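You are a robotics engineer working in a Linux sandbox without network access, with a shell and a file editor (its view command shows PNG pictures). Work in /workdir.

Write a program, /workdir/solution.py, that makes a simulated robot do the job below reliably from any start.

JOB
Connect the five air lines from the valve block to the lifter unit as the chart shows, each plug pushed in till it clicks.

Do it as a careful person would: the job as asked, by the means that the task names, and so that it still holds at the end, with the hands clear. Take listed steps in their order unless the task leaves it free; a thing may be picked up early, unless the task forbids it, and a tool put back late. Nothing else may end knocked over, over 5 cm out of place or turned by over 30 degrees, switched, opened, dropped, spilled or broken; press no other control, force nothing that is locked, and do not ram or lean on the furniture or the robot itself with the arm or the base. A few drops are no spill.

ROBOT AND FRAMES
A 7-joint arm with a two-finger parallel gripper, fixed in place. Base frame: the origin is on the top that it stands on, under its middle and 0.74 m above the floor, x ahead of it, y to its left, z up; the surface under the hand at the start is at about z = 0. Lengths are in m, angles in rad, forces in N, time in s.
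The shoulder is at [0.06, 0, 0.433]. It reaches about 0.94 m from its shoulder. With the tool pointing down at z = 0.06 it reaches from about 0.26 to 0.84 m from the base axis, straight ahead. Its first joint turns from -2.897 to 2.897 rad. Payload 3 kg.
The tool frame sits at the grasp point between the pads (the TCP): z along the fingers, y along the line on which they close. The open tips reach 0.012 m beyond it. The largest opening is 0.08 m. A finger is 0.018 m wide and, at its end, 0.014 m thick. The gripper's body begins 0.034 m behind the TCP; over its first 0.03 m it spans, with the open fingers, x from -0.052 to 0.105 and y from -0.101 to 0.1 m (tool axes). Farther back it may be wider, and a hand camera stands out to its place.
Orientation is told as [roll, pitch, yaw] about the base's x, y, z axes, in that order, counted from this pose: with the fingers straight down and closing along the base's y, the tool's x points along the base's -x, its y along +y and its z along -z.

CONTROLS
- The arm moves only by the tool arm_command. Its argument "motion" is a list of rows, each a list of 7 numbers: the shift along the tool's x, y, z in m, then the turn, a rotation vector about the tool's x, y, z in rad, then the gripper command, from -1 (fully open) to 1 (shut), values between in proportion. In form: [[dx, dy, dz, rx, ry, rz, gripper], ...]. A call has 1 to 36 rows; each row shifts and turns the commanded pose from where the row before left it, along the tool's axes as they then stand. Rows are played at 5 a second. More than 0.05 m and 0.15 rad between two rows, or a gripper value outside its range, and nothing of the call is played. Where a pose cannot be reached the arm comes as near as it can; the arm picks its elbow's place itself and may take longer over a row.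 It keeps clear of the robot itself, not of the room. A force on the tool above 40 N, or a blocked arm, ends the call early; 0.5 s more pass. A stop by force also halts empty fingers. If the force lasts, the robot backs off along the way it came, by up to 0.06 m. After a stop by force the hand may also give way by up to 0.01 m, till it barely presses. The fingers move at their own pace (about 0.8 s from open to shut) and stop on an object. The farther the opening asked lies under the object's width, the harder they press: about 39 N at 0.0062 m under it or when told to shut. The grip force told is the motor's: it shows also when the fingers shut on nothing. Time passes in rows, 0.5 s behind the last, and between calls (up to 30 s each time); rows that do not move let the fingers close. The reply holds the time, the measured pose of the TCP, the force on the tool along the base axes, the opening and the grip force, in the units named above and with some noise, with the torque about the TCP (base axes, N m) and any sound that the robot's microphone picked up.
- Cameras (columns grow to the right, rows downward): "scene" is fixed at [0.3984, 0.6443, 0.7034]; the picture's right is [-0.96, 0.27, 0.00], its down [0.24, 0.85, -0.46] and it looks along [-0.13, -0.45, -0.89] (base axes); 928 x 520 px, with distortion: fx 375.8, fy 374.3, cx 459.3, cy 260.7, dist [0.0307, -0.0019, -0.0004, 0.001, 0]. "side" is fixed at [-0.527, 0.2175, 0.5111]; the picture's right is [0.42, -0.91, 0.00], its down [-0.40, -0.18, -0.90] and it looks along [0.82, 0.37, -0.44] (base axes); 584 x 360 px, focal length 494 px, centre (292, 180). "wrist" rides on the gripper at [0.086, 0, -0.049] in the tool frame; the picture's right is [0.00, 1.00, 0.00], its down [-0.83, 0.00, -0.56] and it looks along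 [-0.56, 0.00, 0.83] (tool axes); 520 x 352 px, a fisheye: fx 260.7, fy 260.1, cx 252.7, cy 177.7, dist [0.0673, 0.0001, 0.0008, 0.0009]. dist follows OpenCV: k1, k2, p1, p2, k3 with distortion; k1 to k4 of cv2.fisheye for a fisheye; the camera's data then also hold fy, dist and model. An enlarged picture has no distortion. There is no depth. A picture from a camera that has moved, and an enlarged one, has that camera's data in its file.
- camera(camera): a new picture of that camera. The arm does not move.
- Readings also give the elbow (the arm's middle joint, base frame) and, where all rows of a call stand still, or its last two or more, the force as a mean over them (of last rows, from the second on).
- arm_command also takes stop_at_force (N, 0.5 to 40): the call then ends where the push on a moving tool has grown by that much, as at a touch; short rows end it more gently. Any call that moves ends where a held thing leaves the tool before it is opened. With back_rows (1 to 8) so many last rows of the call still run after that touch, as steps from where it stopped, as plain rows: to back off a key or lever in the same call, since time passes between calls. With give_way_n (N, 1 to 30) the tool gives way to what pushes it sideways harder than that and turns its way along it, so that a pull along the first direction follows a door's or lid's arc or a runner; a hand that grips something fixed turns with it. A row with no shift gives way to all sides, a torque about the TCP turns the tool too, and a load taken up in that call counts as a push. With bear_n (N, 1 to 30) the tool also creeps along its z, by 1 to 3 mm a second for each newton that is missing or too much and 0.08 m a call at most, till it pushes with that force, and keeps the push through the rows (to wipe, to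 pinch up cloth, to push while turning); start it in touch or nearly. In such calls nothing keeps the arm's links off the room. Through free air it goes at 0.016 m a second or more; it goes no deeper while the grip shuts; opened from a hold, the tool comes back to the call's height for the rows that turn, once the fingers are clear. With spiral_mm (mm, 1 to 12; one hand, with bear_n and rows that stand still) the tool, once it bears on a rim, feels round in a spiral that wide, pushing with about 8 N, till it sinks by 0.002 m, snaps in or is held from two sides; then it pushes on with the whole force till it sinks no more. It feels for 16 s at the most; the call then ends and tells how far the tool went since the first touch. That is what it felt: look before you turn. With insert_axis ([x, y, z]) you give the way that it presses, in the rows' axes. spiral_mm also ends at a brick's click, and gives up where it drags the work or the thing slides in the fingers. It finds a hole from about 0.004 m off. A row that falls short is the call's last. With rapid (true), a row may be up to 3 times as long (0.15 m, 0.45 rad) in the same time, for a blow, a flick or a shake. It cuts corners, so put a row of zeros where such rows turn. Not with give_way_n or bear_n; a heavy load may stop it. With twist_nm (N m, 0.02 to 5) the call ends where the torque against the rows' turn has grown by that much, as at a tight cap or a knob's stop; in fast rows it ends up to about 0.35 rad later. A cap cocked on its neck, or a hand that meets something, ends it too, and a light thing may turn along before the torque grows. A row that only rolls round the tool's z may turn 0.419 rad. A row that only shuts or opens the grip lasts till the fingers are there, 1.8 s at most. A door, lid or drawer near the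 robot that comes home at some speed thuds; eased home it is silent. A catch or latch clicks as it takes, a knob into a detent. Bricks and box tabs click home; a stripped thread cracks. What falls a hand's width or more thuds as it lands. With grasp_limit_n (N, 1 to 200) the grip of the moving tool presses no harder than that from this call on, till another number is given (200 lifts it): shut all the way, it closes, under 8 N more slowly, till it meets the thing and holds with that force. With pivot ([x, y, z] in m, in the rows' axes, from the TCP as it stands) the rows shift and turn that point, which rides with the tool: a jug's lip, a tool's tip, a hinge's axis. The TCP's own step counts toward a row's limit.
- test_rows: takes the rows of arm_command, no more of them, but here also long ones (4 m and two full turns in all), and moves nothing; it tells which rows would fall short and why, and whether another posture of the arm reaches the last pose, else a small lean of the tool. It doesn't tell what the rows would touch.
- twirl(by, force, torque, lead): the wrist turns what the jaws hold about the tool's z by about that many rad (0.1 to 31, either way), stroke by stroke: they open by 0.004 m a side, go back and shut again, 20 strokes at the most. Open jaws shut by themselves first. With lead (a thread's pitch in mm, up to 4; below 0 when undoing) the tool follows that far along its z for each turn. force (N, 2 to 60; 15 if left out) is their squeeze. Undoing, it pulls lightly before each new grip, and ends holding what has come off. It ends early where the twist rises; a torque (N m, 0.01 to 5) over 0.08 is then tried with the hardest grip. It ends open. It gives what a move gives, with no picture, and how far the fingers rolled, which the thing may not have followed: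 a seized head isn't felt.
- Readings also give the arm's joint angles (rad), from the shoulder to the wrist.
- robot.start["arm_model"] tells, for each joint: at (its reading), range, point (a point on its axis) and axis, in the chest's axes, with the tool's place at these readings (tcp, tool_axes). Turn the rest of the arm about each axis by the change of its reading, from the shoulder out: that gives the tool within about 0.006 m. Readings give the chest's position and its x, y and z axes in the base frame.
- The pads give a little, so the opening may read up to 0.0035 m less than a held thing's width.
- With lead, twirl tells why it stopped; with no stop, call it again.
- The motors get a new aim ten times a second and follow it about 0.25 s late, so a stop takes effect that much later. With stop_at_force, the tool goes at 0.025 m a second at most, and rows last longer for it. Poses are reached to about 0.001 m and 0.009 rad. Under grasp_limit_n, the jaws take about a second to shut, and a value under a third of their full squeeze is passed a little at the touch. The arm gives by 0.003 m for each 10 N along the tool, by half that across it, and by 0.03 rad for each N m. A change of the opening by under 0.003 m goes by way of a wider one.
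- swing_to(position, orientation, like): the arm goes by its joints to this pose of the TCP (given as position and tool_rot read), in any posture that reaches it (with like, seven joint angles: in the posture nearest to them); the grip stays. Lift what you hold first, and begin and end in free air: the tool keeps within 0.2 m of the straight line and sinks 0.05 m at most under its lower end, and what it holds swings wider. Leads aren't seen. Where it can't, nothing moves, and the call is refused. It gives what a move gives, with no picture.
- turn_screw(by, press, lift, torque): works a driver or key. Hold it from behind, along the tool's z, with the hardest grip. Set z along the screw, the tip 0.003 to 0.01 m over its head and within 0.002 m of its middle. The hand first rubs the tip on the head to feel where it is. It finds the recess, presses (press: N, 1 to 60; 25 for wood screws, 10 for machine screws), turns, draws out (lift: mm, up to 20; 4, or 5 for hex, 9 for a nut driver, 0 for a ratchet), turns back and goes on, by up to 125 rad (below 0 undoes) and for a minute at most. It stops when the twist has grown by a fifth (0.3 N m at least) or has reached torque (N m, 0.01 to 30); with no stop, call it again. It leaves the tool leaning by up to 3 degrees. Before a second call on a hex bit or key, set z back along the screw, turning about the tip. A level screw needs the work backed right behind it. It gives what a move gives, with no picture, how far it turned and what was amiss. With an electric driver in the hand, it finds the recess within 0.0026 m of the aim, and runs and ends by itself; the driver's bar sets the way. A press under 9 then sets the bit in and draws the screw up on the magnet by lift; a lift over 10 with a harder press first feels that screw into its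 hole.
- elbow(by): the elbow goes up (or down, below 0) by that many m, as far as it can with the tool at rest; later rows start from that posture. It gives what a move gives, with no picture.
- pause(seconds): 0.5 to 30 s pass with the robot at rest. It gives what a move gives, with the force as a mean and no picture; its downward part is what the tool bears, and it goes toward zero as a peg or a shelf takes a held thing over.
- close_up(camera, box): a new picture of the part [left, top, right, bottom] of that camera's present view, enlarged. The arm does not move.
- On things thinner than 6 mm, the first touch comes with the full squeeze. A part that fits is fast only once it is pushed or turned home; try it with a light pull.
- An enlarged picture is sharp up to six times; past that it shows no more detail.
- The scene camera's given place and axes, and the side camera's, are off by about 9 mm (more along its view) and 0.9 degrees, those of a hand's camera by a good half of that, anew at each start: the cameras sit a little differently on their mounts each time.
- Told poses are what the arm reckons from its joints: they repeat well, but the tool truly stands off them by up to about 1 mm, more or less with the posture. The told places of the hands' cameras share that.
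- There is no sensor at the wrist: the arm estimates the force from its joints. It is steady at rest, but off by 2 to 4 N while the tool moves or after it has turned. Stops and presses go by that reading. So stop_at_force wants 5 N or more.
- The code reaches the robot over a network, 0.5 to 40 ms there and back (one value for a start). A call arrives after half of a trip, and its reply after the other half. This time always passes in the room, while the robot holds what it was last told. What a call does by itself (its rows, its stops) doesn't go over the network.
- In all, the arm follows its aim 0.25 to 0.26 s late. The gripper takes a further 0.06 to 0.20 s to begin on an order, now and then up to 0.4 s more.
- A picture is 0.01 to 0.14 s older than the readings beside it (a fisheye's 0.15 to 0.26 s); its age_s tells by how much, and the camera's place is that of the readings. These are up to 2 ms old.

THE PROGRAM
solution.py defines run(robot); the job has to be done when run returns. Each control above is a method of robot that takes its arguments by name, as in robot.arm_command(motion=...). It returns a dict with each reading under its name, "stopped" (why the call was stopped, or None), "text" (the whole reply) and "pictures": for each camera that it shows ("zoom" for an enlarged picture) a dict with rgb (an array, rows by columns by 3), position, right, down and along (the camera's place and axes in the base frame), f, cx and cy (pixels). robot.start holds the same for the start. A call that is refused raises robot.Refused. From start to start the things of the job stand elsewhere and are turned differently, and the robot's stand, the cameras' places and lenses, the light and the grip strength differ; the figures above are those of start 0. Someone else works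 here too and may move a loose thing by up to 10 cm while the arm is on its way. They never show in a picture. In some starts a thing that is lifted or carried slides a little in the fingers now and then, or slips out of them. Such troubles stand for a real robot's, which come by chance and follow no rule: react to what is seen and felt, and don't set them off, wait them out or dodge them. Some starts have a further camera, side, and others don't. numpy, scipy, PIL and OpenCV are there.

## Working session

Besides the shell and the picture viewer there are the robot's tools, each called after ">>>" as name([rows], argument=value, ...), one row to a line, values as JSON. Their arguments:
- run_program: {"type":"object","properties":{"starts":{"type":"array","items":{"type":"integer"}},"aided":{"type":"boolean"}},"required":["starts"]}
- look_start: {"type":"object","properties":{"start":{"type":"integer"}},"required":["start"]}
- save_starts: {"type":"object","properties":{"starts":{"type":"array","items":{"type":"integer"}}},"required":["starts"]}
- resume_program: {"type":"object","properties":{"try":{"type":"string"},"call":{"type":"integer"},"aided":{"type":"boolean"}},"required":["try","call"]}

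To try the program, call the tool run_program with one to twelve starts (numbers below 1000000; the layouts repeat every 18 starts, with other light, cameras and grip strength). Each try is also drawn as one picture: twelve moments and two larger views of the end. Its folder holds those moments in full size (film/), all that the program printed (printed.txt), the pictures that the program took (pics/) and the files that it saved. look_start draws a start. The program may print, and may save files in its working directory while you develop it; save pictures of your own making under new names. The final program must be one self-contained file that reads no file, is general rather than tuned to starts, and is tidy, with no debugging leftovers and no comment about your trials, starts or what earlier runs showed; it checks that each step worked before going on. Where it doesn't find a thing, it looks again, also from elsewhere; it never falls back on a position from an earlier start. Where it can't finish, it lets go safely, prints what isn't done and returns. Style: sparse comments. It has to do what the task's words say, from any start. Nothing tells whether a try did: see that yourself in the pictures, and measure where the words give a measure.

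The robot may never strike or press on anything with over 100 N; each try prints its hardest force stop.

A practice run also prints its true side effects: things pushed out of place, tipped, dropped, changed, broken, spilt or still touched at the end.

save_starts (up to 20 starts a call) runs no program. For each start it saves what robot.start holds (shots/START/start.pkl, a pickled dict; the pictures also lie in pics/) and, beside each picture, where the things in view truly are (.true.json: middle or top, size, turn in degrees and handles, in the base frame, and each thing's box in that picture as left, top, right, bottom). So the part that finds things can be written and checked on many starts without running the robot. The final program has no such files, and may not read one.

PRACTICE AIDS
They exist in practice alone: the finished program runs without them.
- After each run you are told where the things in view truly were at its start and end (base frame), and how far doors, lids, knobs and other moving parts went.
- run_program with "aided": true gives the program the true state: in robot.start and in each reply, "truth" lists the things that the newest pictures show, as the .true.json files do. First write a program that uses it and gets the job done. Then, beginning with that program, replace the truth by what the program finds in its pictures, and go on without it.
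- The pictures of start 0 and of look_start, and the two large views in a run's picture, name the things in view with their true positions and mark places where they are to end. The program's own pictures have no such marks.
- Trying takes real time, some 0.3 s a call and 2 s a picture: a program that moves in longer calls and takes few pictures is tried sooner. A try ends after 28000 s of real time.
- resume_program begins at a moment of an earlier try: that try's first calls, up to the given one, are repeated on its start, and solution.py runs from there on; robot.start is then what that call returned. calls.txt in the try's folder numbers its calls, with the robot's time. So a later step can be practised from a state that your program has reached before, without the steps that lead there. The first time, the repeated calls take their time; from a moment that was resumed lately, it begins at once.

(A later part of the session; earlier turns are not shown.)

```bash
cd /workdir; cat src/60_survey.py src/70_job.py dev/devtail.py dev/build.py
```

```text
# ---------------------------------------------------------------- the survey

HALVES = ([15, 0, 260, 245], [245, 0, 490, 245])


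def aimed_at(target, heading, tilt, distance):
    """The pose at which the hand camera looks straight at the target."""
    pose = Pose(target, heading, np.radians(tilt))
    return unwound(pose.shifted(-pose.axes @ (CAMERA + distance * CAMERA_AXIS)))


def coloured_plugs(table, least):
    return [plug for colour in COLOURS if colour != "black" for plug in table.plugs(colour, least)]


def find_lines(arm):
    """A frame in the midst of the loose plugs, which point against its v."""
    hints = []
    for name, picture in arm.robot.start["pictures"].items():
        view = View(picture, tool=arm.tool() if name == "wrist" else None)
        hints += [plug.at for plug in coloured_plugs(TableMap([view], SHOULDER, 0.9, 0.003), 0.48)]
    crowd = max(([p for p in hints if gap(p, q) < 0.35] for q in hints), key=len, default=[])
    places = [np.median(crowd, axis=0)] if len(crowd) >= 3 else []
    first = bearing(arm.pose.at - SHOULDER)
    places += [SHOULDER + 0.5 * level(a) for a in sorted(np.arange(-2, 2.1, 0.8), key=lambda a: abs(a - first))]
    for place in places:
        way = bearing(place - SHOULDER)
        above = at_height(SHOULDER + np.clip(gap(place, SHOULDER), 0.4, 0.62) * level(way), 0.37)
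        pose = unwound(Pose(above, way + np.radians(80), np.radians(-15)))
        if abs(arm.reading["joint angles"][2]) > 0.9:
            arm.go(arm.pose.lifted(0.4))
            arm.unfold(pose.lifted(0.4))
        arm.travel(pose, 0.36, opening=0.03)
        plugs = coloured_plugs(TableMap([arm.view(box) for box in HALVES], above, 0.6, 0.002), 0.62)
        ahead = sum(level(plug.heading) for plug in plugs)
        if np.linalg.norm(ahead) > 2.5:
            return Frame(np.mean([plug.at for plug in plugs], axis=0), bearing(-ahead))
    raise Failed("the air lines are not in sight")


def find_blocks(arm, lines):
    """The two blocks, left one first, and their ports' names. This also fixes the hand camera's mount."""
    for u, v, turn in ((0.05, 0.04, 0), (0.05, 0.1, -20), (0.0, 0.1, 25), (0.0, 0.0, 90), (0.0, 0.0, 180)):
        arm.travel(unwound(Pose(lines.point(u, v, 0.21), lines.heading + np.radians(turn), np.radians(18))))
        views = [arm.view(box) for box in ([15, 25, 270, 280], [235, 25, 490, 280])]
        blocks = rows_of_ports(views)
        if len(blocks) != 2:
            continue
        blocks = sorted(blocks, key=lambda block: block.origin @ blocks[0].right)
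        try:
            blocks, mount = adjust(views, blocks, arm.mount, 0.012)
            for b, turn, tilt, distance in ((0, 0, 12, 0.18), (0, 50, 0, 0.2), (1, 50, 15, 0.21), (1, 15, 0, 0.17)):
                block = blocks[b]
                arm.travel(aimed_at(block.point(0, 0.01, PORT_HEIGHT), block.heading + np.radians(turn), tilt, distance))
                views.append(arm.view_of([block.port(0), block.port(4)], 25))
            blocks, mount = adjust(views, blocks, mount, 0.016)
            blocks, arm.mount = adjust(views, blocks, mount, 0.004)
            names = [read_labels(views, block) for block in blocks]
            if sorted(names[0] + names[1]) == list(NUMBERS + LETTERS):
                return blocks, names
        except Failed:
            continue
    raise Failed("the valve block and the lifter unit are not in sight")


def find_chart(arm, frame):
    for u, v, turn, tilt in ((0.02, 0.03, 10, 22), (0.02, -0.05, 10, 18), (-0.12, 0.0, 20, 22), (0.12, 0.0, 0, 22)):
        arm.travel(unwound(Pose(frame.point(u, v, 0.34), frame.heading + np.radians(turn), np.radians(tilt))))
        with suppress(Failed):
            ends = np.concatenate(list(chart_bars(arm.view()).values()))
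            return read_chart(arm.enlarged(ends, 0.22 * np.ptp(ends, axis=0).max()))
    raise Failed("the chart cannot be read")


# ---------------------------------------------------------------- the job

class Job:
    def __init__(self, robot):
        self.arm = Arm(robot)
        self.bench = self.table = None
        self.drags, self.failures = Counter(), Counter()

    def survey(self):
        blocks, names = find_blocks(self.arm, find_lines(self.arm))
        self.bench = Bench(blocks, names, find_chart(self.arm, between(*blocks)))

    def overview(self):
        """The loose plugs of each colour, with their tubes."""
        arm, bench, frame = self.arm, self.bench, self.bench.frame
        arm.travel(unwound(Pose(frame.point(0, 0.2, 0.32), frame.heading + np.radians(2), np.radians(-9))))
        self.table = TableMap([arm.view(box) for box in HALVES], frame.point(0, 0.2), 0.5, 0.0013, bench.blocks)
        if bench.edge is None:
            bench.find_edge(self.table)
        loose = {}
        for colour in COLOURS:
            wanted = len(bench.open_ports(colour))
            plugs = [p for p in self.table.plugs(colour) if not self.is_seated(p)] if wanted else []
            loose[colour] = [plug._replace(tube=self.table.trace(plug)) for plug in plugs[:wanted]]
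            for p in plugs: log("  plug", p.colour, frame.local(p.at)[:2], np.degrees(wrap(p.heading + np.pi - frame.heading)), p.score)
        return loose

    def is_seated(self, plug):
        eye = self.table.eye
        bodies = [port.block.port(port.index) + 0.018 * port.block.out for port in self.bench.seated]
        return any(np.linalg.norm(np.cross(body - eye, unit(plug.at - eye))) < 0.013 for body in bodies)

    def look_down_on(self, point, heading):
        """A fine map round a point, from straight above it."""
        pose = Pose(at_height(point, HIGH + 0.005), heading, np.radians(-15))
        turn = wrist_turn(pose)
        pose = pose._replace(heading=heading + np.clip(turn, np.radians(45), np.radians(395)) - turn)
        if not self.arm.travel(pose.shifted(-0.067 * level(pose.heading)), opening=OPENING):
            raise Failed("the hand does not get above it")
        view = self.arm.view_of([point + 0.06 * level(angle) for angle in range(6)])
        return TableMap([view], point, 0.09, 0.0008, self.bench.blocks)

    def take(self, pose, opening, widths):
        """Lower the open fingers to the table and shut them on something of such a width."""
        arm = self.arm
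        if not (arm.go(pose.lifted(0.11), pose.lifted(0.034), step=0.03, opening=opening)
                and arm.go(pose, step=0.005, stop_at_force=14)):
            raise Failed("the fingers do not get down to the table")
        arm.go(pose, opening=0.0, rest=2)
        log("took", arm.reading["width"], arm.tool()[0][2] - pose.at[2], arm.force(), arm.reading["joint angles"])
        if not widths[0] < arm.reading["width"] < widths[1]:
            raise Failed("the fingers did not shut on it")

    def let_go(self):
        arm = self.arm
        if arm.opening < 0.01:
            arm.go(arm.pose, opening=arm.reading["width"] + 0.012, rest=2)
        if arm.pose.at[2] < LOW:
            arm.go(arm.pose.lifted(LOW + 0.012), step=0.02)

    def drag(self, plug, mate, arcs):
        """Pull a line by its tube so that the plug lies free."""
        arm = self.arm
        self.drags[plug.colour] += 1
        drags = tube_drags(self.bench, self.table, plug, mate, arcs)
        drag = next((d for d in drags[:8] if arm.reaches(d.pose.lifted(HIGH), d.pose, d.pose.shifted(d.shift))), None)
        if drag is None:
            raise Failed("its tube cannot be reached")
        log("drag", drag.cost, self.bench.frame.local(drag.at), drag.shift @ self.bench.frame.axes, np.degrees(wrist_turn(drag.pose)), drag.pose.tilt, gap(drag.at, plug.at))
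        near = self.look_down_on(drag.at, drag.pose.heading)
        across = np.arange(-0.012, 0.0121, 0.0005)
        side = level(drag.pose.heading + np.pi / 2)
        profile = near.read(cv2.blur(near.masks[plug.colour], (5, 5)), drag.at + np.outer(across, side))
        if profile.max() < 0.5:
            raise Failed("its tube has moved")
        pose = drag.pose.shifted(across[np.argmax(profile - 15 * abs(across))] * side)
        self.take(pose, 0.016, (0.0005, 0.006))
        if not arm.go(pose.shifted(0.005 * UP), pose.shifted(drag.shift + 0.005 * UP), step=0.015):
            raise Failed("its tube is caught")
        self.let_go()

    def pick(self, plug, port):
        """Take a plug from behind; returns the hand's heading in front of the port."""
        arm = self.arm
        grasps = plug_grasps(self.bench, plug, port)
        if not grasps:
            raise Blocked("its plug cannot be reached")
        near = self.look_down_on(plug.at, grasps[0][1].heading)
        seen = min(near.plugs(plug.colour, 0.45), key=lambda p: gap(p.at, plug.at), default=None)
        if seen is None or gap(seen.at, plug.at) > 0.03:
            raise Failed("its plug has moved")
        log("near", seen.score, (seen.at - plug.at) @ self.bench.frame.axes, np.degrees(wrap(seen.heading - plug.heading)), plug_error(seen))
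        grasps = plug_grasps(self.bench, seen, port)[:6]
        grasp = next((g for g in grasps if arm.reaches(g[1].lifted(0.11), g[1], g[1].lifted(LOW), g[3].lifted(LOW), g[3])),
                     None)
        if grasp is None:
            raise Blocked("its plug cannot be reached")
        cost, pose, opening, end = grasp
        others = near.others(plug.colour)

        def clutter(wide):
            trapped = near.area(others, pose.at, pose.heading, (-0.012, 0.012), (-wide / 2 - 0.001, wide / 2 + 0.001))
            return trapped

        opening = min((opening, opening - 0.004, opening - 0.008), key=lambda wide: clutter(wide) - 1000 * wide)
        log("grasp", cost, np.degrees([wrist_turn(pose), wrist_turn(end), pose.roll]), opening, "clutter", clutter(opening))
        if clutter(opening) > 25 and self.drags[plug.colour] < 4:
            raise Blocked("another line lies against its plug")
        self.take(pose, opening, (0.0115, 0.0155))
        return end.heading

    def carry(self, port, heading, trailing):
        """Bring the held plug before its port, a little below it so that the camera sees both."""
        arm, block = self.arm, port.block
        u, v, _ = block.local(arm.pose.at)
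        goal = USUAL_GRIP.pose(block.port(port.index) + (PLUG_LENGTH + 0.018) * block.out - 0.007 * UP, heading)
        u_port = block.local(goal.at)[0]
        lane = max(v, 0.2) if trailing and gap(trailing.at, goal.at) > 0.3 else 0.11
        way = [arm.pose.lifted(0.04), arm.pose._replace(at=block.point(u, max(v, 0.1), LOW))]
        if abs(u - u_port) > 0.25 and lane > 0.15:
            way.append(Pose(block.point(0.6 * u + 0.4 * u_port, lane, LOW), (arm.pose.heading + heading) / 2, TILT))
        way += [goal._replace(at=block.point(u_port, lane, LOW)), goal.lifted(LOW)]
        if not arm.go(way[0], *map(within_reach, way[1:]), goal, step=0.03, rest=2):
            raise Failed("it was stopped on the way to its port")

    def insert(self, colour, port, heading):
        arm, block = self.arm, port.block
        view = arm.view([180, 190, 340, 350])
        grip = measure_grip(view, colour)
        seen = sight_port(view, block, port.index, 0.005)
        log("grip", (grip.rear - USUAL_GRIP.rear) @ USUAL_GRIP.axes.T * 1000, np.degrees(grip.tilt - TILT), grip.fit, grip_error(grip, colour, arm), "port", seen and ((seen[0] - block.port(port.index)) @ block.axes * 1000, round(seen[1], 3)))
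        mouth = seen[0] if seen else block.port(port.index)
        home = grip.pose(mouth + COLLAR_END * block.out, heading)
        if grip.fit < 0.4 or abs(grip.tilt - TILT) > 0.2 or self.bench.clearance(home) < 0.001:
            raise Failed("it sits badly in the fingers")
        arm.go(home.shifted((STEM_LENGTH + 0.01) * block.out), home.shifted((STEM_LENGTH + 0.004) * block.out), step=0.012)
        arm.heard = ""
        arm.go(arm.pose, rest=2, bear_n=20, spiral_mm=4, insert_axis=(-block.out @ arm.pose.axes).tolist())
        log("pushed", arm.heard, (arm.pose.at - home.at) @ block.axes * 1000, arm.force() @ block.axes)
        if "snap" not in arm.heard:
            raise Failed("it did not click")
        seat = arm.pose
        arm.go(seat.shifted(0.002 * block.out), rest=2)
        log("pulled", (arm.tool()[0] - seat.at) @ block.axes * 1000, arm.force() @ block.axes)
        arm.go(seat.shifted(0.001 * block.out))
        self.bench.seated.add(port)
        self.let_go()

    def put_down(self):
        arm, frame = self.arm, self.bench.frame
        if arm.opening < 0.01 and arm.reading["width"] > 0.008 and arm.pose.at[2] > 0.025:
            u, v, z = frame.local(arm.pose.at)
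            back = arm.pose._replace(at=frame.point(u, max(v, 0.055), z))
            spot = on_table(Pose(frame.point(0.7 * u, 0.17), arm.pose.heading, TILT), 0).shifted(0.005 * UP)
            arm.go(back, back.lifted(LOW), spot.lifted(LOW), spot, step=0.02)
        self.let_go()

    def step(self):
        bench = self.bench
        loose = self.overview()
        order = best_order(bench, self.table, {c: loose[c] if self.failures[c] < 4 else [] for c in COLOURS})
        log("===== order", order)
        if not order:
            return False
        colour = order[0]
        try:
            for k, other in enumerate(order[1:], 1):
                plugs = sorted(loose[other], key=lambda p: -bench.depth([colour], p.at))
                if bench.depth([colour], plugs[0].at) > -ARC_MARGIN and self.drags[other] < 4:
                    colour = other
                    log("clear", other)
                    self.drag(plugs[0], plugs[1] if len(plugs) > 1 else None, bench.connected() + list(order[:k]))
                    return True
            pairs = [(plug_for(port, loose[colour]), port) for port in bench.open_ports(colour)]
            plug, port = max(pairs, key=lambda pair: (pair[1].block.port(pair[1].index) - pair[0].at)
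                             @ bench.frame.right * (2 * pair[1].side - 1) + 0.2 * pair[1].side)
            mate = next((p for p in loose[colour] if p is not plug), None)
            log("connect", colour, port.name)
            try:
                if bench.depth(bench.connected(), plug.at) > 0 and self.drags[colour] < 4:
                    raise Blocked("its plug lies within a connected line")
                heading = self.pick(plug, port)
            except Blocked as why:
                log("BLOCKED", why)
                self.drag(plug, mate, bench.connected())
                return True
            self.carry(port, heading, mate)
            self.insert(colour, port, heading)
        except Failed as why:
            log("FAILED", colour, why)
            self.failures[colour] += 1
            self.put_down()
        return True


def run(robot):
    job = Job(robot)
    job.survey()
    for _ in range(30):
        if len(job.bench.seated) == 10 or not job.step():
            break
    job.overview()
    print(len(job.bench.seated), dict(job.drags), dict(job.failures))


import pickle, time, traceback
np.set_printoptions(precision=3, suppress=True, linewidth=200)
_LOG = []
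_T = {"sim": 0.0, "calls": 0, "t0": time.time(), "rec": []}
def log(*a):
    with open("log.txt", "a") as f:
        print(f"[{_T['calls']} {_T['sim']:.0f}s]", *[f"{x:.4g}" if isinstance(x, (float, np.floating)) else x for x in a], file=f)
def truth_near(name, at):
    T = [t for r in _T["rec"][-1:] for t in r[2].get("truth") or [] if t["name"] == name]
    return min(T, key=lambda t: np.linalg.norm(np.array(t["centre"]) - at)) if T else None
def plug_error(p):
    t = truth_near(p.colour + " plug", p.at)
    return "" if not t else f"err {(Frame(p.at, p.heading).local(np.array(t['centre']) - 0.009 * level(p.heading)) * 1000).round(1)} {np.degrees(wrap(2 * (np.radians(t['yaw'] + 90) - p.heading)) / 2):.1f} {t['tilt']}"
def grip_error(g, colour, arm):
    at, ax = arm.tool(); t = truth_near(colour + " plug", at)
    return "" if not t else f"err {(USUAL_GRIP.axes @ (g.rear + 0.021 * g.axes[0] - (t['centre'] - at) @ ax) * 1000).round(1)} {np.degrees(np.arccos(-(ax @ g.axes[0])[2])) - t['tilt']:.1f}"
class Spy:
    def __init__(self, robot):
        self.robot = robot; self.start = robot.start; self.Refused = robot.Refused
        self.keep("start", {}, robot.start)
    def keep(self, name, kw, r):
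        d = {k: v for k, v in r.items() if k != "pictures"}
        d["pictures"] = {c: {k: v for k, v in p.items() if k != "rgb"} for c, p in r.get("pictures", {}).items()}
        _T["rec"].append((name, kw, d))
    def __getattr__(self, name):
        def call(**kw):
            _T["calls"] += 1
            try:
                r = getattr(self.robot, name)(**kw)
            except self.Refused as e:
                log("REFUSED", name, e); _T["rec"].append((name, kw, {})); raise
            _T["sim"] = r.get("time", _T["sim"])
            self.keep(name, kw, r)
            if name not in ("camera", "close_up", "test_rows"):
                extra = [l for l in r["text"].split("\n") if l.split(":")[0] not in ("time", "position", "tool_rot", "ft_force", "mean force", "moment", "width", "grip_force", "joint angles", "elbow", "chest position", "chest axes") and not l.startswith(("joints allow", "stops so far"))]
                if extra: log("   >", " | ".join(x.split("; the commanded")[0][:150] for x in extra))
            return r
        return call
def spied(inner):
    def wrapped(robot):
        try:
            inner(Spy(robot))
        except Exception:
            log(traceback.format_exc()); raise
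        finally:
            pickle.dump(_T["rec"], open("rec.pkl", "wb"))
            log("real s", time.time() - _T["t0"])
    return wrapped
if "run" in globals(): run = spied(run)
import glob,sys
src=''.join(open(f).read() for f in sorted(glob.glob('/workdir/src/[0-9]*.py')))
src+=open('/workdir/dev/devtail.py').read()
for f in sys.argv[1:]: src+=open(f).read()
open('/workdir/solution.py','w').write(src)
compile(src,'solution.py','exec')
```

```bash
cd /workdir; cat src/20_ports.py src/30_grip.py dev/lib.py dev/t8.py dev/mont.py
```

```text
# ---------------------------------------------------------------- ports

def blueness(rgb):
    return (rgb[..., 2] - rgb[..., 0]) / (rgb.sum(-1) + 60)


def blue_spots(view):
    """Places at port height that are bluer than everything around them."""
    steps = np.arange(-0.55, 0.55, 0.0015)
    points = lattice(at_height(view.at, PORT_HEIGHT), level(0), steps, level(np.pi / 2), steps)
    pixels = view.project(points)
    blue = cv2.GaussianBlur(blueness(lookup(view.rgb, pixels)), (0, 0), 3.4)
    ring = cv2.circle(np.zeros((27, 27), np.uint8), (13, 13), 13, 1)
    lead = (blue - cv2.dilate(blue, ring)) * view.inside(pixels) * (blue == cv2.dilate(blue, disc(8)))
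    best = np.argsort(-lead.ravel())[:20]
    return list(points.reshape(-1, 3)[best[lead.ravel()[best] > 0.012]])


def rows_of_ports(views):
    """Frames of the rows of five evenly spaced ports that the views show."""
    places, rows = [place for view in views for place in blue_spots(view)], []
    for a, b in combinations(places, 2):
        if abs(gap(a, b) / (4 * PORT_PITCH) - 1) > 0.12 or any(gap((a + b) / 2, r.origin) < 0.15 for r in rows):
            continue
        if sum(any(gap(a + (b - a) * k / 4, p) < 0.008 for p in places) for k in (1, 2, 3)) >= 2:
            out = np.cross(b - a, UP)
            row = Frame((a + b) / 2, bearing(out * np.sign(out @ (views[0].at - a))))
            if all(any(sight_port(view, row, i) for view in views) for i in range(5)):
                rows.append(row)
    return rows


def sight_port(view, block, index, reach=0.008):
    """Where a port shows on its block's supposed face, and how large; None where it is not seen."""
    cell = 0.0002
    steps = np.arange(-round((BRASS_RADIUS + reach) / cell), round((BRASS_RADIUS + reach) / cell) + 1) * cell
    middle = block.port(index)
    if not view.inside(view.project(middle + np.outer([-1, 1], block.right + UP) * BRASS_RADIUS)).all():
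        return None
    rgb = view.sample(lattice(middle, block.right, steps, UP, steps))
    blue = cv2.GaussianBlur(rgb[..., 2] - rgb[..., 0], (0, 0), 1.0)
    inner = steps[abs(steps) <= BRASS_RADIUS]
    radius = np.hypot(*np.meshgrid(inner, inner))
    pattern = np.select([radius < HOLE_RADIUS, radius < RING_RADIUS, radius < BRASS_RADIUS], [0, 1, -1], -0.25)
    match = cv2.matchTemplate(blue, pattern.astype(np.float32), cv2.TM_CCOEFF_NORMED)
    _, best, _, corner = cv2.minMaxLoc(match)
    if best < 0.62:
        return None
    centre = np.array(corner) + (len(inner) - 1) / 2
    angles = np.linspace(0, 2 * np.pi, 72, endpoint=False)
    spokes = np.column_stack([np.cos(angles), np.sin(angles)])
    radii = np.arange(-8, 8.1, 0.5) + RING_RADIUS / cell
    fall = np.maximum(-np.diff(lookup(blue, centre + spokes[:, None] * radii[:, None]), axis=1), 0) ** 3 + 1e-9
    edge = fall @ (radii[1:] - 0.25) / fall.sum(1)
    fit = least_squares(lambda x: spokes @ x[:2] + x[2] - edge, [0, 0, radii.mean()], loss="cauchy", f_scale=0.5)
    u, z = (centre + fit.x[:2]) * cell + steps[0]
    return middle + u * block.right + z * UP, fit.x[2] * cell / RING_RADIUS


def adjust(views, blocks, mount, reach):
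    """Fit the blocks' frames and the hand camera's mount to all ports that the views show."""
    sightings = []
    for view in views:
        view.remount(mount)
        for b, block in enumerate(blocks):
            for index in range(5):
                seen = sight_port(view, block, index, reach)
                if seen:
                    sightings.append((*view.told, unit(seen[0] - view.at) @ view.axes, 5 * b + index))
    if len({s[3] for s in sightings}) < 5 * len(blocks):
        raise Failed("not all ports are in sight")
    eyes, axes, rays, which = (np.array(column) for column in zip(*sightings))

    def frames(x):
        return [Frame(row, row[2]) for row in x[6:].reshape(-1, 3)]

    def misses(x):
        ports = np.array([block.port(i) for block in frames(x) for i in range(5)])[which]
        offsets = np.einsum("nij,ni->nj", axes, ports - eyes) - x[:3]
        errors = np.cross(offsets, Rotation.from_rotvec(x[3:6]).apply(rays))
        return np.r_[errors.ravel() / 0.0007, x[:3] / 0.006, x[3:6] / 0.012]

    start = np.r_[mount, np.ravel([[*b.origin[:2], b.heading] for b in blocks])]
    fit = least_squares(misses, start, loss="soft_l1", x_scale=0.001)
    log("adjust", len(sightings), "rms mm", np.sqrt(np.mean(fit.fun[:-6] ** 2) * 3) * 0.7, "mount", fit.x[:6] * 1000, fit.x[6:])
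    return frames(fit.x), fit.x[:6]


# ---------------------------------------------------------------- the plug in the fingers

class Grip(namedtuple("Grip", "rear tilt fit", defaults=(0.0,))):
    """A held plug: the middle of its rear face in tool axes, and the hand's tilt that makes it level."""

    @property
    def axes(self):
        """Along the plug, across it and up, as rows in tool axes."""
        c, s = np.cos(self.tilt), np.sin(self.tilt)
        return np.array([[-c, 0, s], [0, 1, 0], [-s, 0, -c]])

    def pose(self, rear, heading):
        """The pose that holds the plug level, with its rear face at that place and turned to `heading`."""
        pose = Pose(rear, heading, self.tilt)
        return pose.shifted(-pose.axes @ self.rear)


USUAL_GRIP = Grip((-GRASP_FROM_REAR, 0, PLUG_RADIUS - ON_TABLE) @ Grip(None, TILT).axes, TILT)

# The body's circular edges: weight, distance from the rear face, radius, arc from the top, whether it is outline.
RIMS = ((0.4, 0.0019, 0.00725, (-175, 175), False), (0.2, 0.0, 0.0056, (-100, 100), False),
        (0.1, 0.0019, 0.00725, (120, 240), True), (0.3, 0.0232, 0.00715, (-45, 45), True))


def measure_grip(view, colour):
    """Fit the rims at both ends of the held plug's body to a close view of the fingers."""
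    at, axes = view.tool
    root = np.sqrt(view.rgb)
    layers = np.dstack([root, -root.mean(-1) if colour == "black" else np.ptp(root, axis=-1)])
    sight = unit(USUAL_GRIP.rear - CAMERA)
    ways = np.array([sight, [0, 1, 0], np.cross(sight, [0, 1, 0])]) / 1000

    def fits(guesses, width):
        image = cv2.GaussianBlur(layers, (0, 0), 5 * width * view.focal[0])
        rears = (USUAL_GRIP.rear + guesses[..., :3] @ ways)[..., None, :]
        tilts = (TILT + np.radians(guesses[..., 3]))[..., None, None]
        along = np.cos(tilts) * [-1, 0, 0] + np.sin(tilts) * [0, 0, 1]
        up, total = np.cross(along, [0, 1, 0]), 0
        for weight, ahead, radius, arc, outline in RIMS:
            angles = np.radians(np.linspace(*arc, 28))[:, None]
            spokes = np.sin(angles) * [0, 1, 0] + np.cos(angles) * up
            rims = (rears + ahead * along + spokes * r for r in (radius - width, radius + width))
            step = np.subtract(*(lookup(image, view.project(at + rim @ axes.T)) for rim in rims))
            step = step[..., 3] if outline else np.linalg.norm(step[..., :3], axis=-1)
            total = total + weight * np.mean(step / (abs(step) + 1), axis=-1)
        return total

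    # A guess: mm along the line of sight, sideways and across it, and degrees of pitch.
    spans = (np.linspace(-s, s, n) for s, n in ((12, 9), (3, 7), (9, 23), (24, 13)))
    grid = np.stack(np.meshgrid(*spans), -1).reshape(-1, 4)
    grid = grid[np.argsort(-fits(grid, 0.0006))]
    seeds = np.concatenate([grid[np.unique(grid[:, k], return_index=True)[1]] for k in (0, 3)])
    noise = np.random.default_rng(0)
    for size in np.geomspace(1, 0.15, 9):
        guesses = seeds[:, None] + size * noise.normal(0, (1.5, 0.3, 0.5, 2.5), (len(seeds), 70, 4))
        guesses[:, 0] = seeds
        scores = fits(guesses, 0.00018 + 0.0002 * size)
        seeds = guesses[range(len(seeds)), scores.argmax(1)]
    best = seeds[scores.max(1).argmax()]
    return Grip(USUAL_GRIP.rear + best[:3] @ ways, TILT + np.radians(best[3]), float(scores.max()))


import glob,json,pickle,os,sys,time
for _f in sorted(glob.glob('/workdir/src/[0-9]*.py')): exec(compile(open(_f).read(),_f,'exec'))
from mont import mont
def loadpic(f):
    d=json.load(open(f[:-4]+'.json')); d['rgb']=cv2.imread(f)[:,:,::-1]; return d
def truth_plugs(s):
    seen={}
    for f in glob.glob(f'/workdir/shots/{s%18}/pics/*.true.json'):
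        for t in json.load(open(f))['things']:
            if 'plug' in t['name']: seen[(t['name'],tuple(t['centre']))]=t
    out=[]
    for t in seen.values():
        h=np.radians(t['yaw']+90)
        if s%18==10 and 'black' in t['name']: h+=np.pi
        out.append(Plug(t['name'].split()[0],np.array(t['centre'])-0.009*level(h),wrap(h),1))
    return out
def tool_of(r): return np.array(r['position']),Rotation.from_euler('xyz',r['tool_rot']).as_matrix()@TOOL_ZERO
def draw_map(m,plugs,up=1):
    im=(m.rgb*(0.4+0.6*m.seen[...,None])).astype(np.uint8)[:,:,::-1].copy()
    im=cv2.resize(im,None,fx=up,fy=up)
    px=lambda p: tuple(int(x) for x in (((p-m.corner)[:2]/m.cell+0.5)*up))
    for p in plugs:
        d=level(p.heading); n=level(p.heading+np.pi/2)
        cv2.polylines(im,[np.array([px(p.at+a*d+b*n) for a,b in [(-.012,-.009),(.012,-.009),(.03,0),(.012,.009),(-.012,.009)]])],True,(255,255,0),1)
    im=im[::-1].copy()
    for p in plugs:
        x,y=px(p.at); cv2.putText(im,f'{p.colour[:3]}{p.score:.2f}',(x+8,im.shape[0]-y),0,0.35,(255,255,255),1)
    return im
def log(*a): pass
np.set_printoptions(precision=3,suppress=True,linewidth=200)
def survey(d):
    S=pickle.load(open(d+'/survey.pkl','rb')); B=[Frame(*b) for b in S['blocks']]
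    f=Frame((B[0].origin+B[1].origin)/2,bearing(B[0].out+B[1].out))
    return B,f,[View(p,S['mount'],t) for p,t in S['over']],[View(p,S['mount'],t) for p,t in S['chart']]
class Top:
    """picture in the frame's axes: blocks at the top"""
    def __init__(s,m,f,cell=0.002,U=0.42,V0=-0.03,V1=0.45):
        s.f,s.cell,s.U,s.V0=f,cell,U,V0
        P=lattice(f.point(0,0),f.right,np.arange(-U,U,cell),f.out,np.arange(V0,V1,cell))
        s.im=(m.read(m.rgb,P)*(0.5+0.5*m.read(m.seen.astype(np.float32),P)[...,None])).astype(np.uint8)[:,:,::-1].copy()
    def px(s,p):
        q=s.f.local(p); return np.round(np.stack([(q[...,0]+s.U),(q[...,1]-s.V0)],-1)/s.cell).astype(np.int32)
    def line(s,pts,col=(255,255,255),closed=False): cv2.polylines(s.im,[s.px(np.array(pts))],closed,col,1)
    def plug(s,p):
        d=level(p.heading); n=level(p.heading+np.pi/2)
        s.line([p.at+a*d+b*n for a,b in [(-.012,-.01),(.012,-.01),(.03,0),(.012,.01),(-.012,.01)]],(255,255,0),True)
        cv2.putText(s.im,f'{p.score*100:.0f}',tuple(s.px(p.at)+(6,0)),0,0.33,(255,255,255),1)
def shots_of(d):
    """(call index, name, kwargs, picture, last reading, truth) for each picture of a run"""
    R=pickle.load(open(d+'/rec.pkl','rb')); fs=[f for f in sorted(glob.glob(d+'/pics/*.png')) if '/000_' not in f]; out=[]; last=R[0][2]
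    for i,(n,kw,r) in enumerate(R[1:],1):
        if n in('camera','close_up') and r and fs: out.append((i,n,kw,fs.pop(0),last,r.get('truth')))
        elif 'position' in r: last=r
    return out
def mount_of(d):
    l=[x for x in open(d+'/log.txt') if 'adjust' in x][-1]; a=[np.array(x.split(']')[0].split(),float) for x in l.split('[')[2:]]
    return a[0]/1000,[Frame(r,r[2]) for r in a[1].reshape(2,3)]
def held(pattern):
    out=[]
    for d in sorted(glob.glob(pattern)):
        M,B=mount_of(d)
        for i,n,kw,f,last,T in shots_of(d):
            if n=='close_up' and 0.01<last['width']<0.018 and T:
                at,ax=tool_of(last); P=[t for t in T if 'plug' in t['name'] and np.linalg.norm(t['centre']-at)<0.03]
                if P: t=min(P,key=lambda t:np.linalg.norm(t['centre']-at)); out.append((f,View(loadpic(f),M,(at,ax)),t['name'].split()[0],t))
    return out
from lib import *
import lib
CH={'red': ('1', 'B'), 'blue': ('2', 'A'), 'yellow': ('3', 'D'), 'black': ('4', 'E'), 'green': ('5', 'C')}
ims=[];N=[]; lib.log=lambda *a: print(*a,end=' ')
for s in (1,3,4,8,9):
    d=f'../runs/010_start{s}'; B,f,O,C=survey(d); t=time.time()
    bench=Bench(B,[list(NUMBERS),list(LETTERS)],CH)
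    m=TableMap(O,f.point(0,0.2),0.5,0.0013,B); bench.find_edge(m)
    loose={c:[p._replace(tube=m.trace(p)) for p in m.plugs(c)[:2]] for c in COLOURS}
    order=best_order(bench,m,loose); print(s,order,round(time.time()-t,1))
    T=Top(m,f,0.0018)
    for k,c in enumerate(order[1:],1):
        P=sorted(loose[c],key=lambda p:-bench.depth(order[:k],p.at))
        if bench.depth(order[:k],P[0].at)>-ARC_MARGIN:
            t=time.time(); D=tube_drags(bench,m,P[0],P[1],order[:k])
            print('  ',c,[round(bench.depth(order[:k],p.at),3) for p in P],len(D),D and (round(D[0].cost,1),D[0].shift@f.axes,round(np.degrees(wrist_turn(D[0].pose))),round(D[0].pose.tilt,2)),round(time.time()-t,1))
            if D: T.line([D[0].at,D[0].at+D[0].shift]); cv2.circle(T.im,tuple(T.px(D[0].at)),4,(255,255,255))
    ims.append(T.im);N.append(str(s)+' '+' '.join(c[:3] for c in order))
mont(ims,'../v/m.png',3,466,266,N)
import sys,pickle,cv2,numpy as np,glob,os
def load(f):
    if f.endswith('.pkl'):
        d=pickle.load(open(f,'rb')); p=list(d['pictures'].values())[0]; return p['rgb'][:,:,::-1].copy()
    return cv2.imread(f)
def mont(fs,out,cols=3,w=620,h=440,names=None):
    ims=[]
    for i,f in enumerate(fs):
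        im=load(f) if isinstance(f,str) else f
        s=min(w/im.shape[1],h/im.shape[0]); im=cv2.resize(im,None,fx=s,fy=s,interpolation=cv2.INTER_AREA if s<1 else cv2.INTER_CUBIC)
        c=np.zeros((h,w,3),np.uint8); c[:im.shape[0],:im.shape[1]]=im[:h,:w]
        cv2.putText(c,names[i] if names else (os.path.basename(f) if isinstance(f,str) else str(i)),(4,14),0,0.45,(0,255,255),1); ims.append(c)
    while len(ims)%cols: ims.append(np.zeros((h,w,3),np.uint8))
    cv2.imwrite(out,np.vstack([np.hstack(ims[i:i+cols]) for i in range(0,len(ims),cols)]))
if __name__=='__main__':
    mont(sys.argv[5:],sys.argv[1],int(sys.argv[2]),int(sys.argv[3]),int(sys.argv[4]))
```

>>> run_program(starts=[3,0,11,1], aided=true)

```text
start 3: the program ran to its end; ended at 369 s after 265 calls; force stops 1, the hardest at 40 N; side effects: none; picture: runs/011_start3/film.png
truly, at the start (base frame, m): red air line middle [0.544, 0.328, 0.003]; red plug middle [0.587, 0.216, 0.008], turned -173.0 degrees; red plug middle [0.527, 0.209, 0.008], turned -173.0 degrees; blue air line middle [0.329, 0.388, 0.003]; blue plug middle [0.364, 0.274, 0.008], turned -177.0 degrees; blue plug middle [0.305, 0.271, 0.008], turned -177.0 degrees; yellow air line middle [0.773, 0.301, 0.003]; yellow plug middle [0.829, 0.195, 0.008], turned -166.0 degrees; yellow plug middle [0.771, 0.181, 0.008], turned -166.0 degrees; black air line middle [0.456, 0.373, 0.003]; black plug middle [0.48, 0.255, 0.008], turned 177.0 degrees; black plug middle [0.42, 0.258, 0.008], turned 177.0 degrees; green air line middle [0.65, 0.302, 0.003]; green plug middle [0.693, 0.19, 0.008], turned -174.0 degrees; green plug middle [0.633, 0.183, 0.008], turned -174.0 degrees; air line chart middle [0.448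, -0.134, 0.133], turned 175.0 degrees
truly, at the end (base frame, m): red air line middle [0.551, 0.426, 0.001]; red plug middle [0.555, 0.306, 0.007], turned 173.0 degrees; red plug middle [0.54, 0.318, 0.008], turned -171.0 degrees; blue air line middle [0.609, 0.214, 0.022]; blue plug middle [0.725, 0.114, 0.042], turned 180.0 degrees; blue plug middle [0.495, 0.114, 0.042], turned 180.0 degrees; yellow air line middle [0.529, 0.195, 0.027]; yellow plug middle [0.685, 0.114, 0.042], turned -180.0 degrees; yellow plug middle [0.375, 0.114, 0.042], turned 180.0 degrees; black air line middle [0.415, 0.255, 0.014]; black plug middle [0.592, 0.25, 0.008], turned -100.0 degrees; black plug middle [0.335, 0.114, 0.042], turned -180.0 degrees; green air line middle [0.51, 0.219, 0.019]; green plug middle [0.605, 0.114, 0.042], turned 180.0 degrees; green plug middle [0.415, 0.114, 0.042], turned 180.0 degrees
7 {'red': 2, 'black': 1} {'red': 4, 'black': 4, 'blue': 1}

start 0: the program ran to its end; ended at 734 s after 523 calls; force stops 2, the hardest at 40 N; side effects: none; picture: runs/011_start0/film.png
truly, at the start (base frame, m): red air line middle [0.128, 0.663, 0.003]; red plug middle [0.233, 0.606, 0.008], turned -133.0 degrees; red plug middle [0.193, 0.562, 0.008], turned -133.0 degrees; blue air line middle [0.01, 0.408, 0.003]; blue plug middle [0.107, 0.338, 0.008], turned -140.0 degrees; blue plug middle [0.061, 0.3, 0.008], turned -140.0 degrees; yellow air line middle [0.234, 0.724, 0.005]; yellow plug middle [0.347, 0.681, 0.007], turned -128.0 degrees; yellow plug middle [0.315, 0.641, 0.007], turned -121.0 degrees; black air line middle [0.089, 0.512, 0.003]; black plug middle [0.207, 0.491, 0.008], turned -114.0 degrees; black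 plug middle [0.183, 0.437, 0.008], turned -114.0 degrees; green air line middle [0.283, 0.672, 0.003]; green plug middle [0.384, 0.606, 0.008], turned -139.0 degrees; green plug middle [0.338, 0.567, 0.008], turned -134.0 degrees
truly, at the end (base frame, m): red air line middle [0.258, 0.534, 0.026]; red plug middle [0.425, 0.586, 0.042], turned -135.0 degrees; red plug middle [0.206, 0.367, 0.042], turned -135.0 degrees; blue air line middle [0.28, 0.681, 0.011]; blue plug middle [0.396, 0.558, 0.042], turned -135.0 degrees; blue plug middle [0.117, 0.675, 0.007], turned 110.0 degrees; yellow air line middle [0.166, 0.486, 0.017]; yellow plug middle [0.306, 0.629, 0.008], turned -43.0 degrees; yellow plug middle [0.149, 0.31, 0.042], turned -135.0 degrees; black air line middle [0.138, 0.624, 0.003]; black plug middle [0.071, 0.52, 0.007], turned 146.0 degrees; black plug middle [0.068, 0.543, 0.008], turned 153.0 degrees; green air line middle [0.131, 0.494, 0.013]; green plug middle [0.228, 0.528, 0.007], turned 15.0 degrees; green plug middle [0.177, 0.339, 0.042], turned -135.0 degrees
5 {'blue': 3, 'black': 10, 'red': 2, 'yellow': 4, 'green': 1} {'black': 4, 'green': 4, 'yellow': 4}

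start 11: the program ran to its end; ended at 539 s after 351 calls; force stops 2, the hardest at 40 N; side effects: none; picture: runs/011_start11/film.png
truly, at the start (base frame, m): red air line middle [0.468, 0.392, 0.004]; red plug middle [0.528, 0.308, 0.008], turned -172.0 degrees; red plug middle [0.471, 0.257, 0.007], turned -166.0 degrees; blue air line middle [0.343, 0.474, 0.003]; blue plug middle [0.309, 0.36, 0.008], turned 149.0 degrees; blue plug middle [0.257, 0.391, 0.008], turned 149.0 degrees; yellow air line middle [0.683, 0.443, 0.004]; yellow plug middle [0.737, 0.336, 0.008], turned -168.0 degrees; yellow plug middle [0.677, 0.324, 0.008], turned -167.0 degrees; black air line middle [0.445, 0.446, 0.003]; black plug middle [0.497, 0.338, 0.008], turned -163.0 degrees; black plug middle [0.439, 0.327, 0.008], turned -170.0 degrees; green air line middle [0.626, 0.388, 0.004]; green plug middle [0.631, 0.269, 0.008], turned 167.0 degrees; green plug middle [0.572, 0.281, 0.008], turned 167.0 degrees
truly, at the end (base frame, m): red air line middle [0.56, 0.294, 0.021]; red plug middle [0.715, 0.214, 0.042], turned -180.0 degrees; red plug middle [0.405, 0.214, 0.042], turned 180.0 degrees; blue air line middle [0.386, 0.338, 0.015]; blue plug middle [0.494, 0.347, 0.007], turned -115.0 degrees; blue plug middle [0.445, 0.214, 0.042], turned -180.0 degrees; yellow air line middle [0.235, 0.381, 0.004]; yellow plug middle [0.354, 0.42, 0.008], turned -81.0 degrees; yellow plug middle [0.336, 0.399, 0.007], turned -62.0 degrees; black air line middle [0.441, 0.293, 0.022]; black plug middle [0.595, 0.214, 0.042], turned -180.0 degrees; black plug middle [0.285, 0.214, 0.042], turned 180.0 degrees; green air line middle [0.461, 0.318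, 0.024]; green plug middle [0.555, 0.214, 0.042], turned -180.0 degrees; green plug middle [0.365, 0.215, 0.042], turned -179.0 degrees
7 {'black': 3, 'green': 4} {'black': 1, 'blue': 4, 'yellow': 4, 'green': 1}

start 1: the program ran to its end; ended at 482 s after 304 calls; force stops 0; side effects: none; picture: runs/011_start1/film.png
truly, at the start (base frame, m): red air line middle [0.497, 0.32, 0.003]; red plug middle [0.569, 0.224, 0.008], turned -157.0 degrees; red plug middle [0.514, 0.201, 0.008], turned -157.0 degrees; blue air line middle [0.37, 0.282, 0.004]; blue plug middle [0.364, 0.157, 0.008], turned 146.0 degrees; blue plug middle [0.315, 0.191, 0.008], turned 146.0 degrees; yellow air line middle [0.729, 0.313, 0.004]; yellow plug middle [0.814, 0.23, 0.008], turned -149.0 degrees; yellow plug middle [0.763, 0.199, 0.008], turned -149.0 degrees; black air line middle [0.388, 0.349, 0.003]; black plug middle [0.453, 0.248, 0.008], turned -162.0 degrees; black plug middle [0.396, 0.229, 0.008], turned -162.0 degrees; green air line middle [0.671, 0.334, 0.004]; green plug middle [0.707, 0.219, 0.008], turned -179.0 degrees; green plug middle [0.647, 0.218, 0.008], turned -178.0 degrees; air line chart middle [0.456, -0.137, 0.133], turned -175.0 degrees
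truly, at the end (base frame, m): red air line middle [0.61, 0.194, 0.024]; red plug middle [0.765, 0.114, 0.042], turned -180.0 degrees; red plug middle [0.455, 0.114, 0.042], turned -180.0 degrees; blue air line middle [0.597, 0.211, 0.022]; blue plug middle [0.725, 0.114, 0.042], turned -180.0 degrees; blue plug middle [0.495, 0.114, 0.042], turned -180.0 degrees; yellow air line middle [0.526, 0.191, 0.021]; yellow plug middle [0.685, 0.114, 0.042], turned -180.0 degrees; yellow plug middle [0.375, 0.114, 0.042], turned 180.0 degrees; black air line middle [0.49, 0.192, 0.019]; black plug middle [0.645, 0.114, 0.042], turned -180.0 degrees; black plug middle [0.335, 0.114, 0.042], turned 179.0 degrees; green air line middle [0.469, 0.169, 0.033]; green plug middle [0.605, 0.114, 0.042], turned -179.0 degrees; green plug middle [0.415, 0.114, 0.042], turned 180.0 degrees
10 {'red': 1, 'blue': 3, 'green': 2, 'yellow': 1} {}
```

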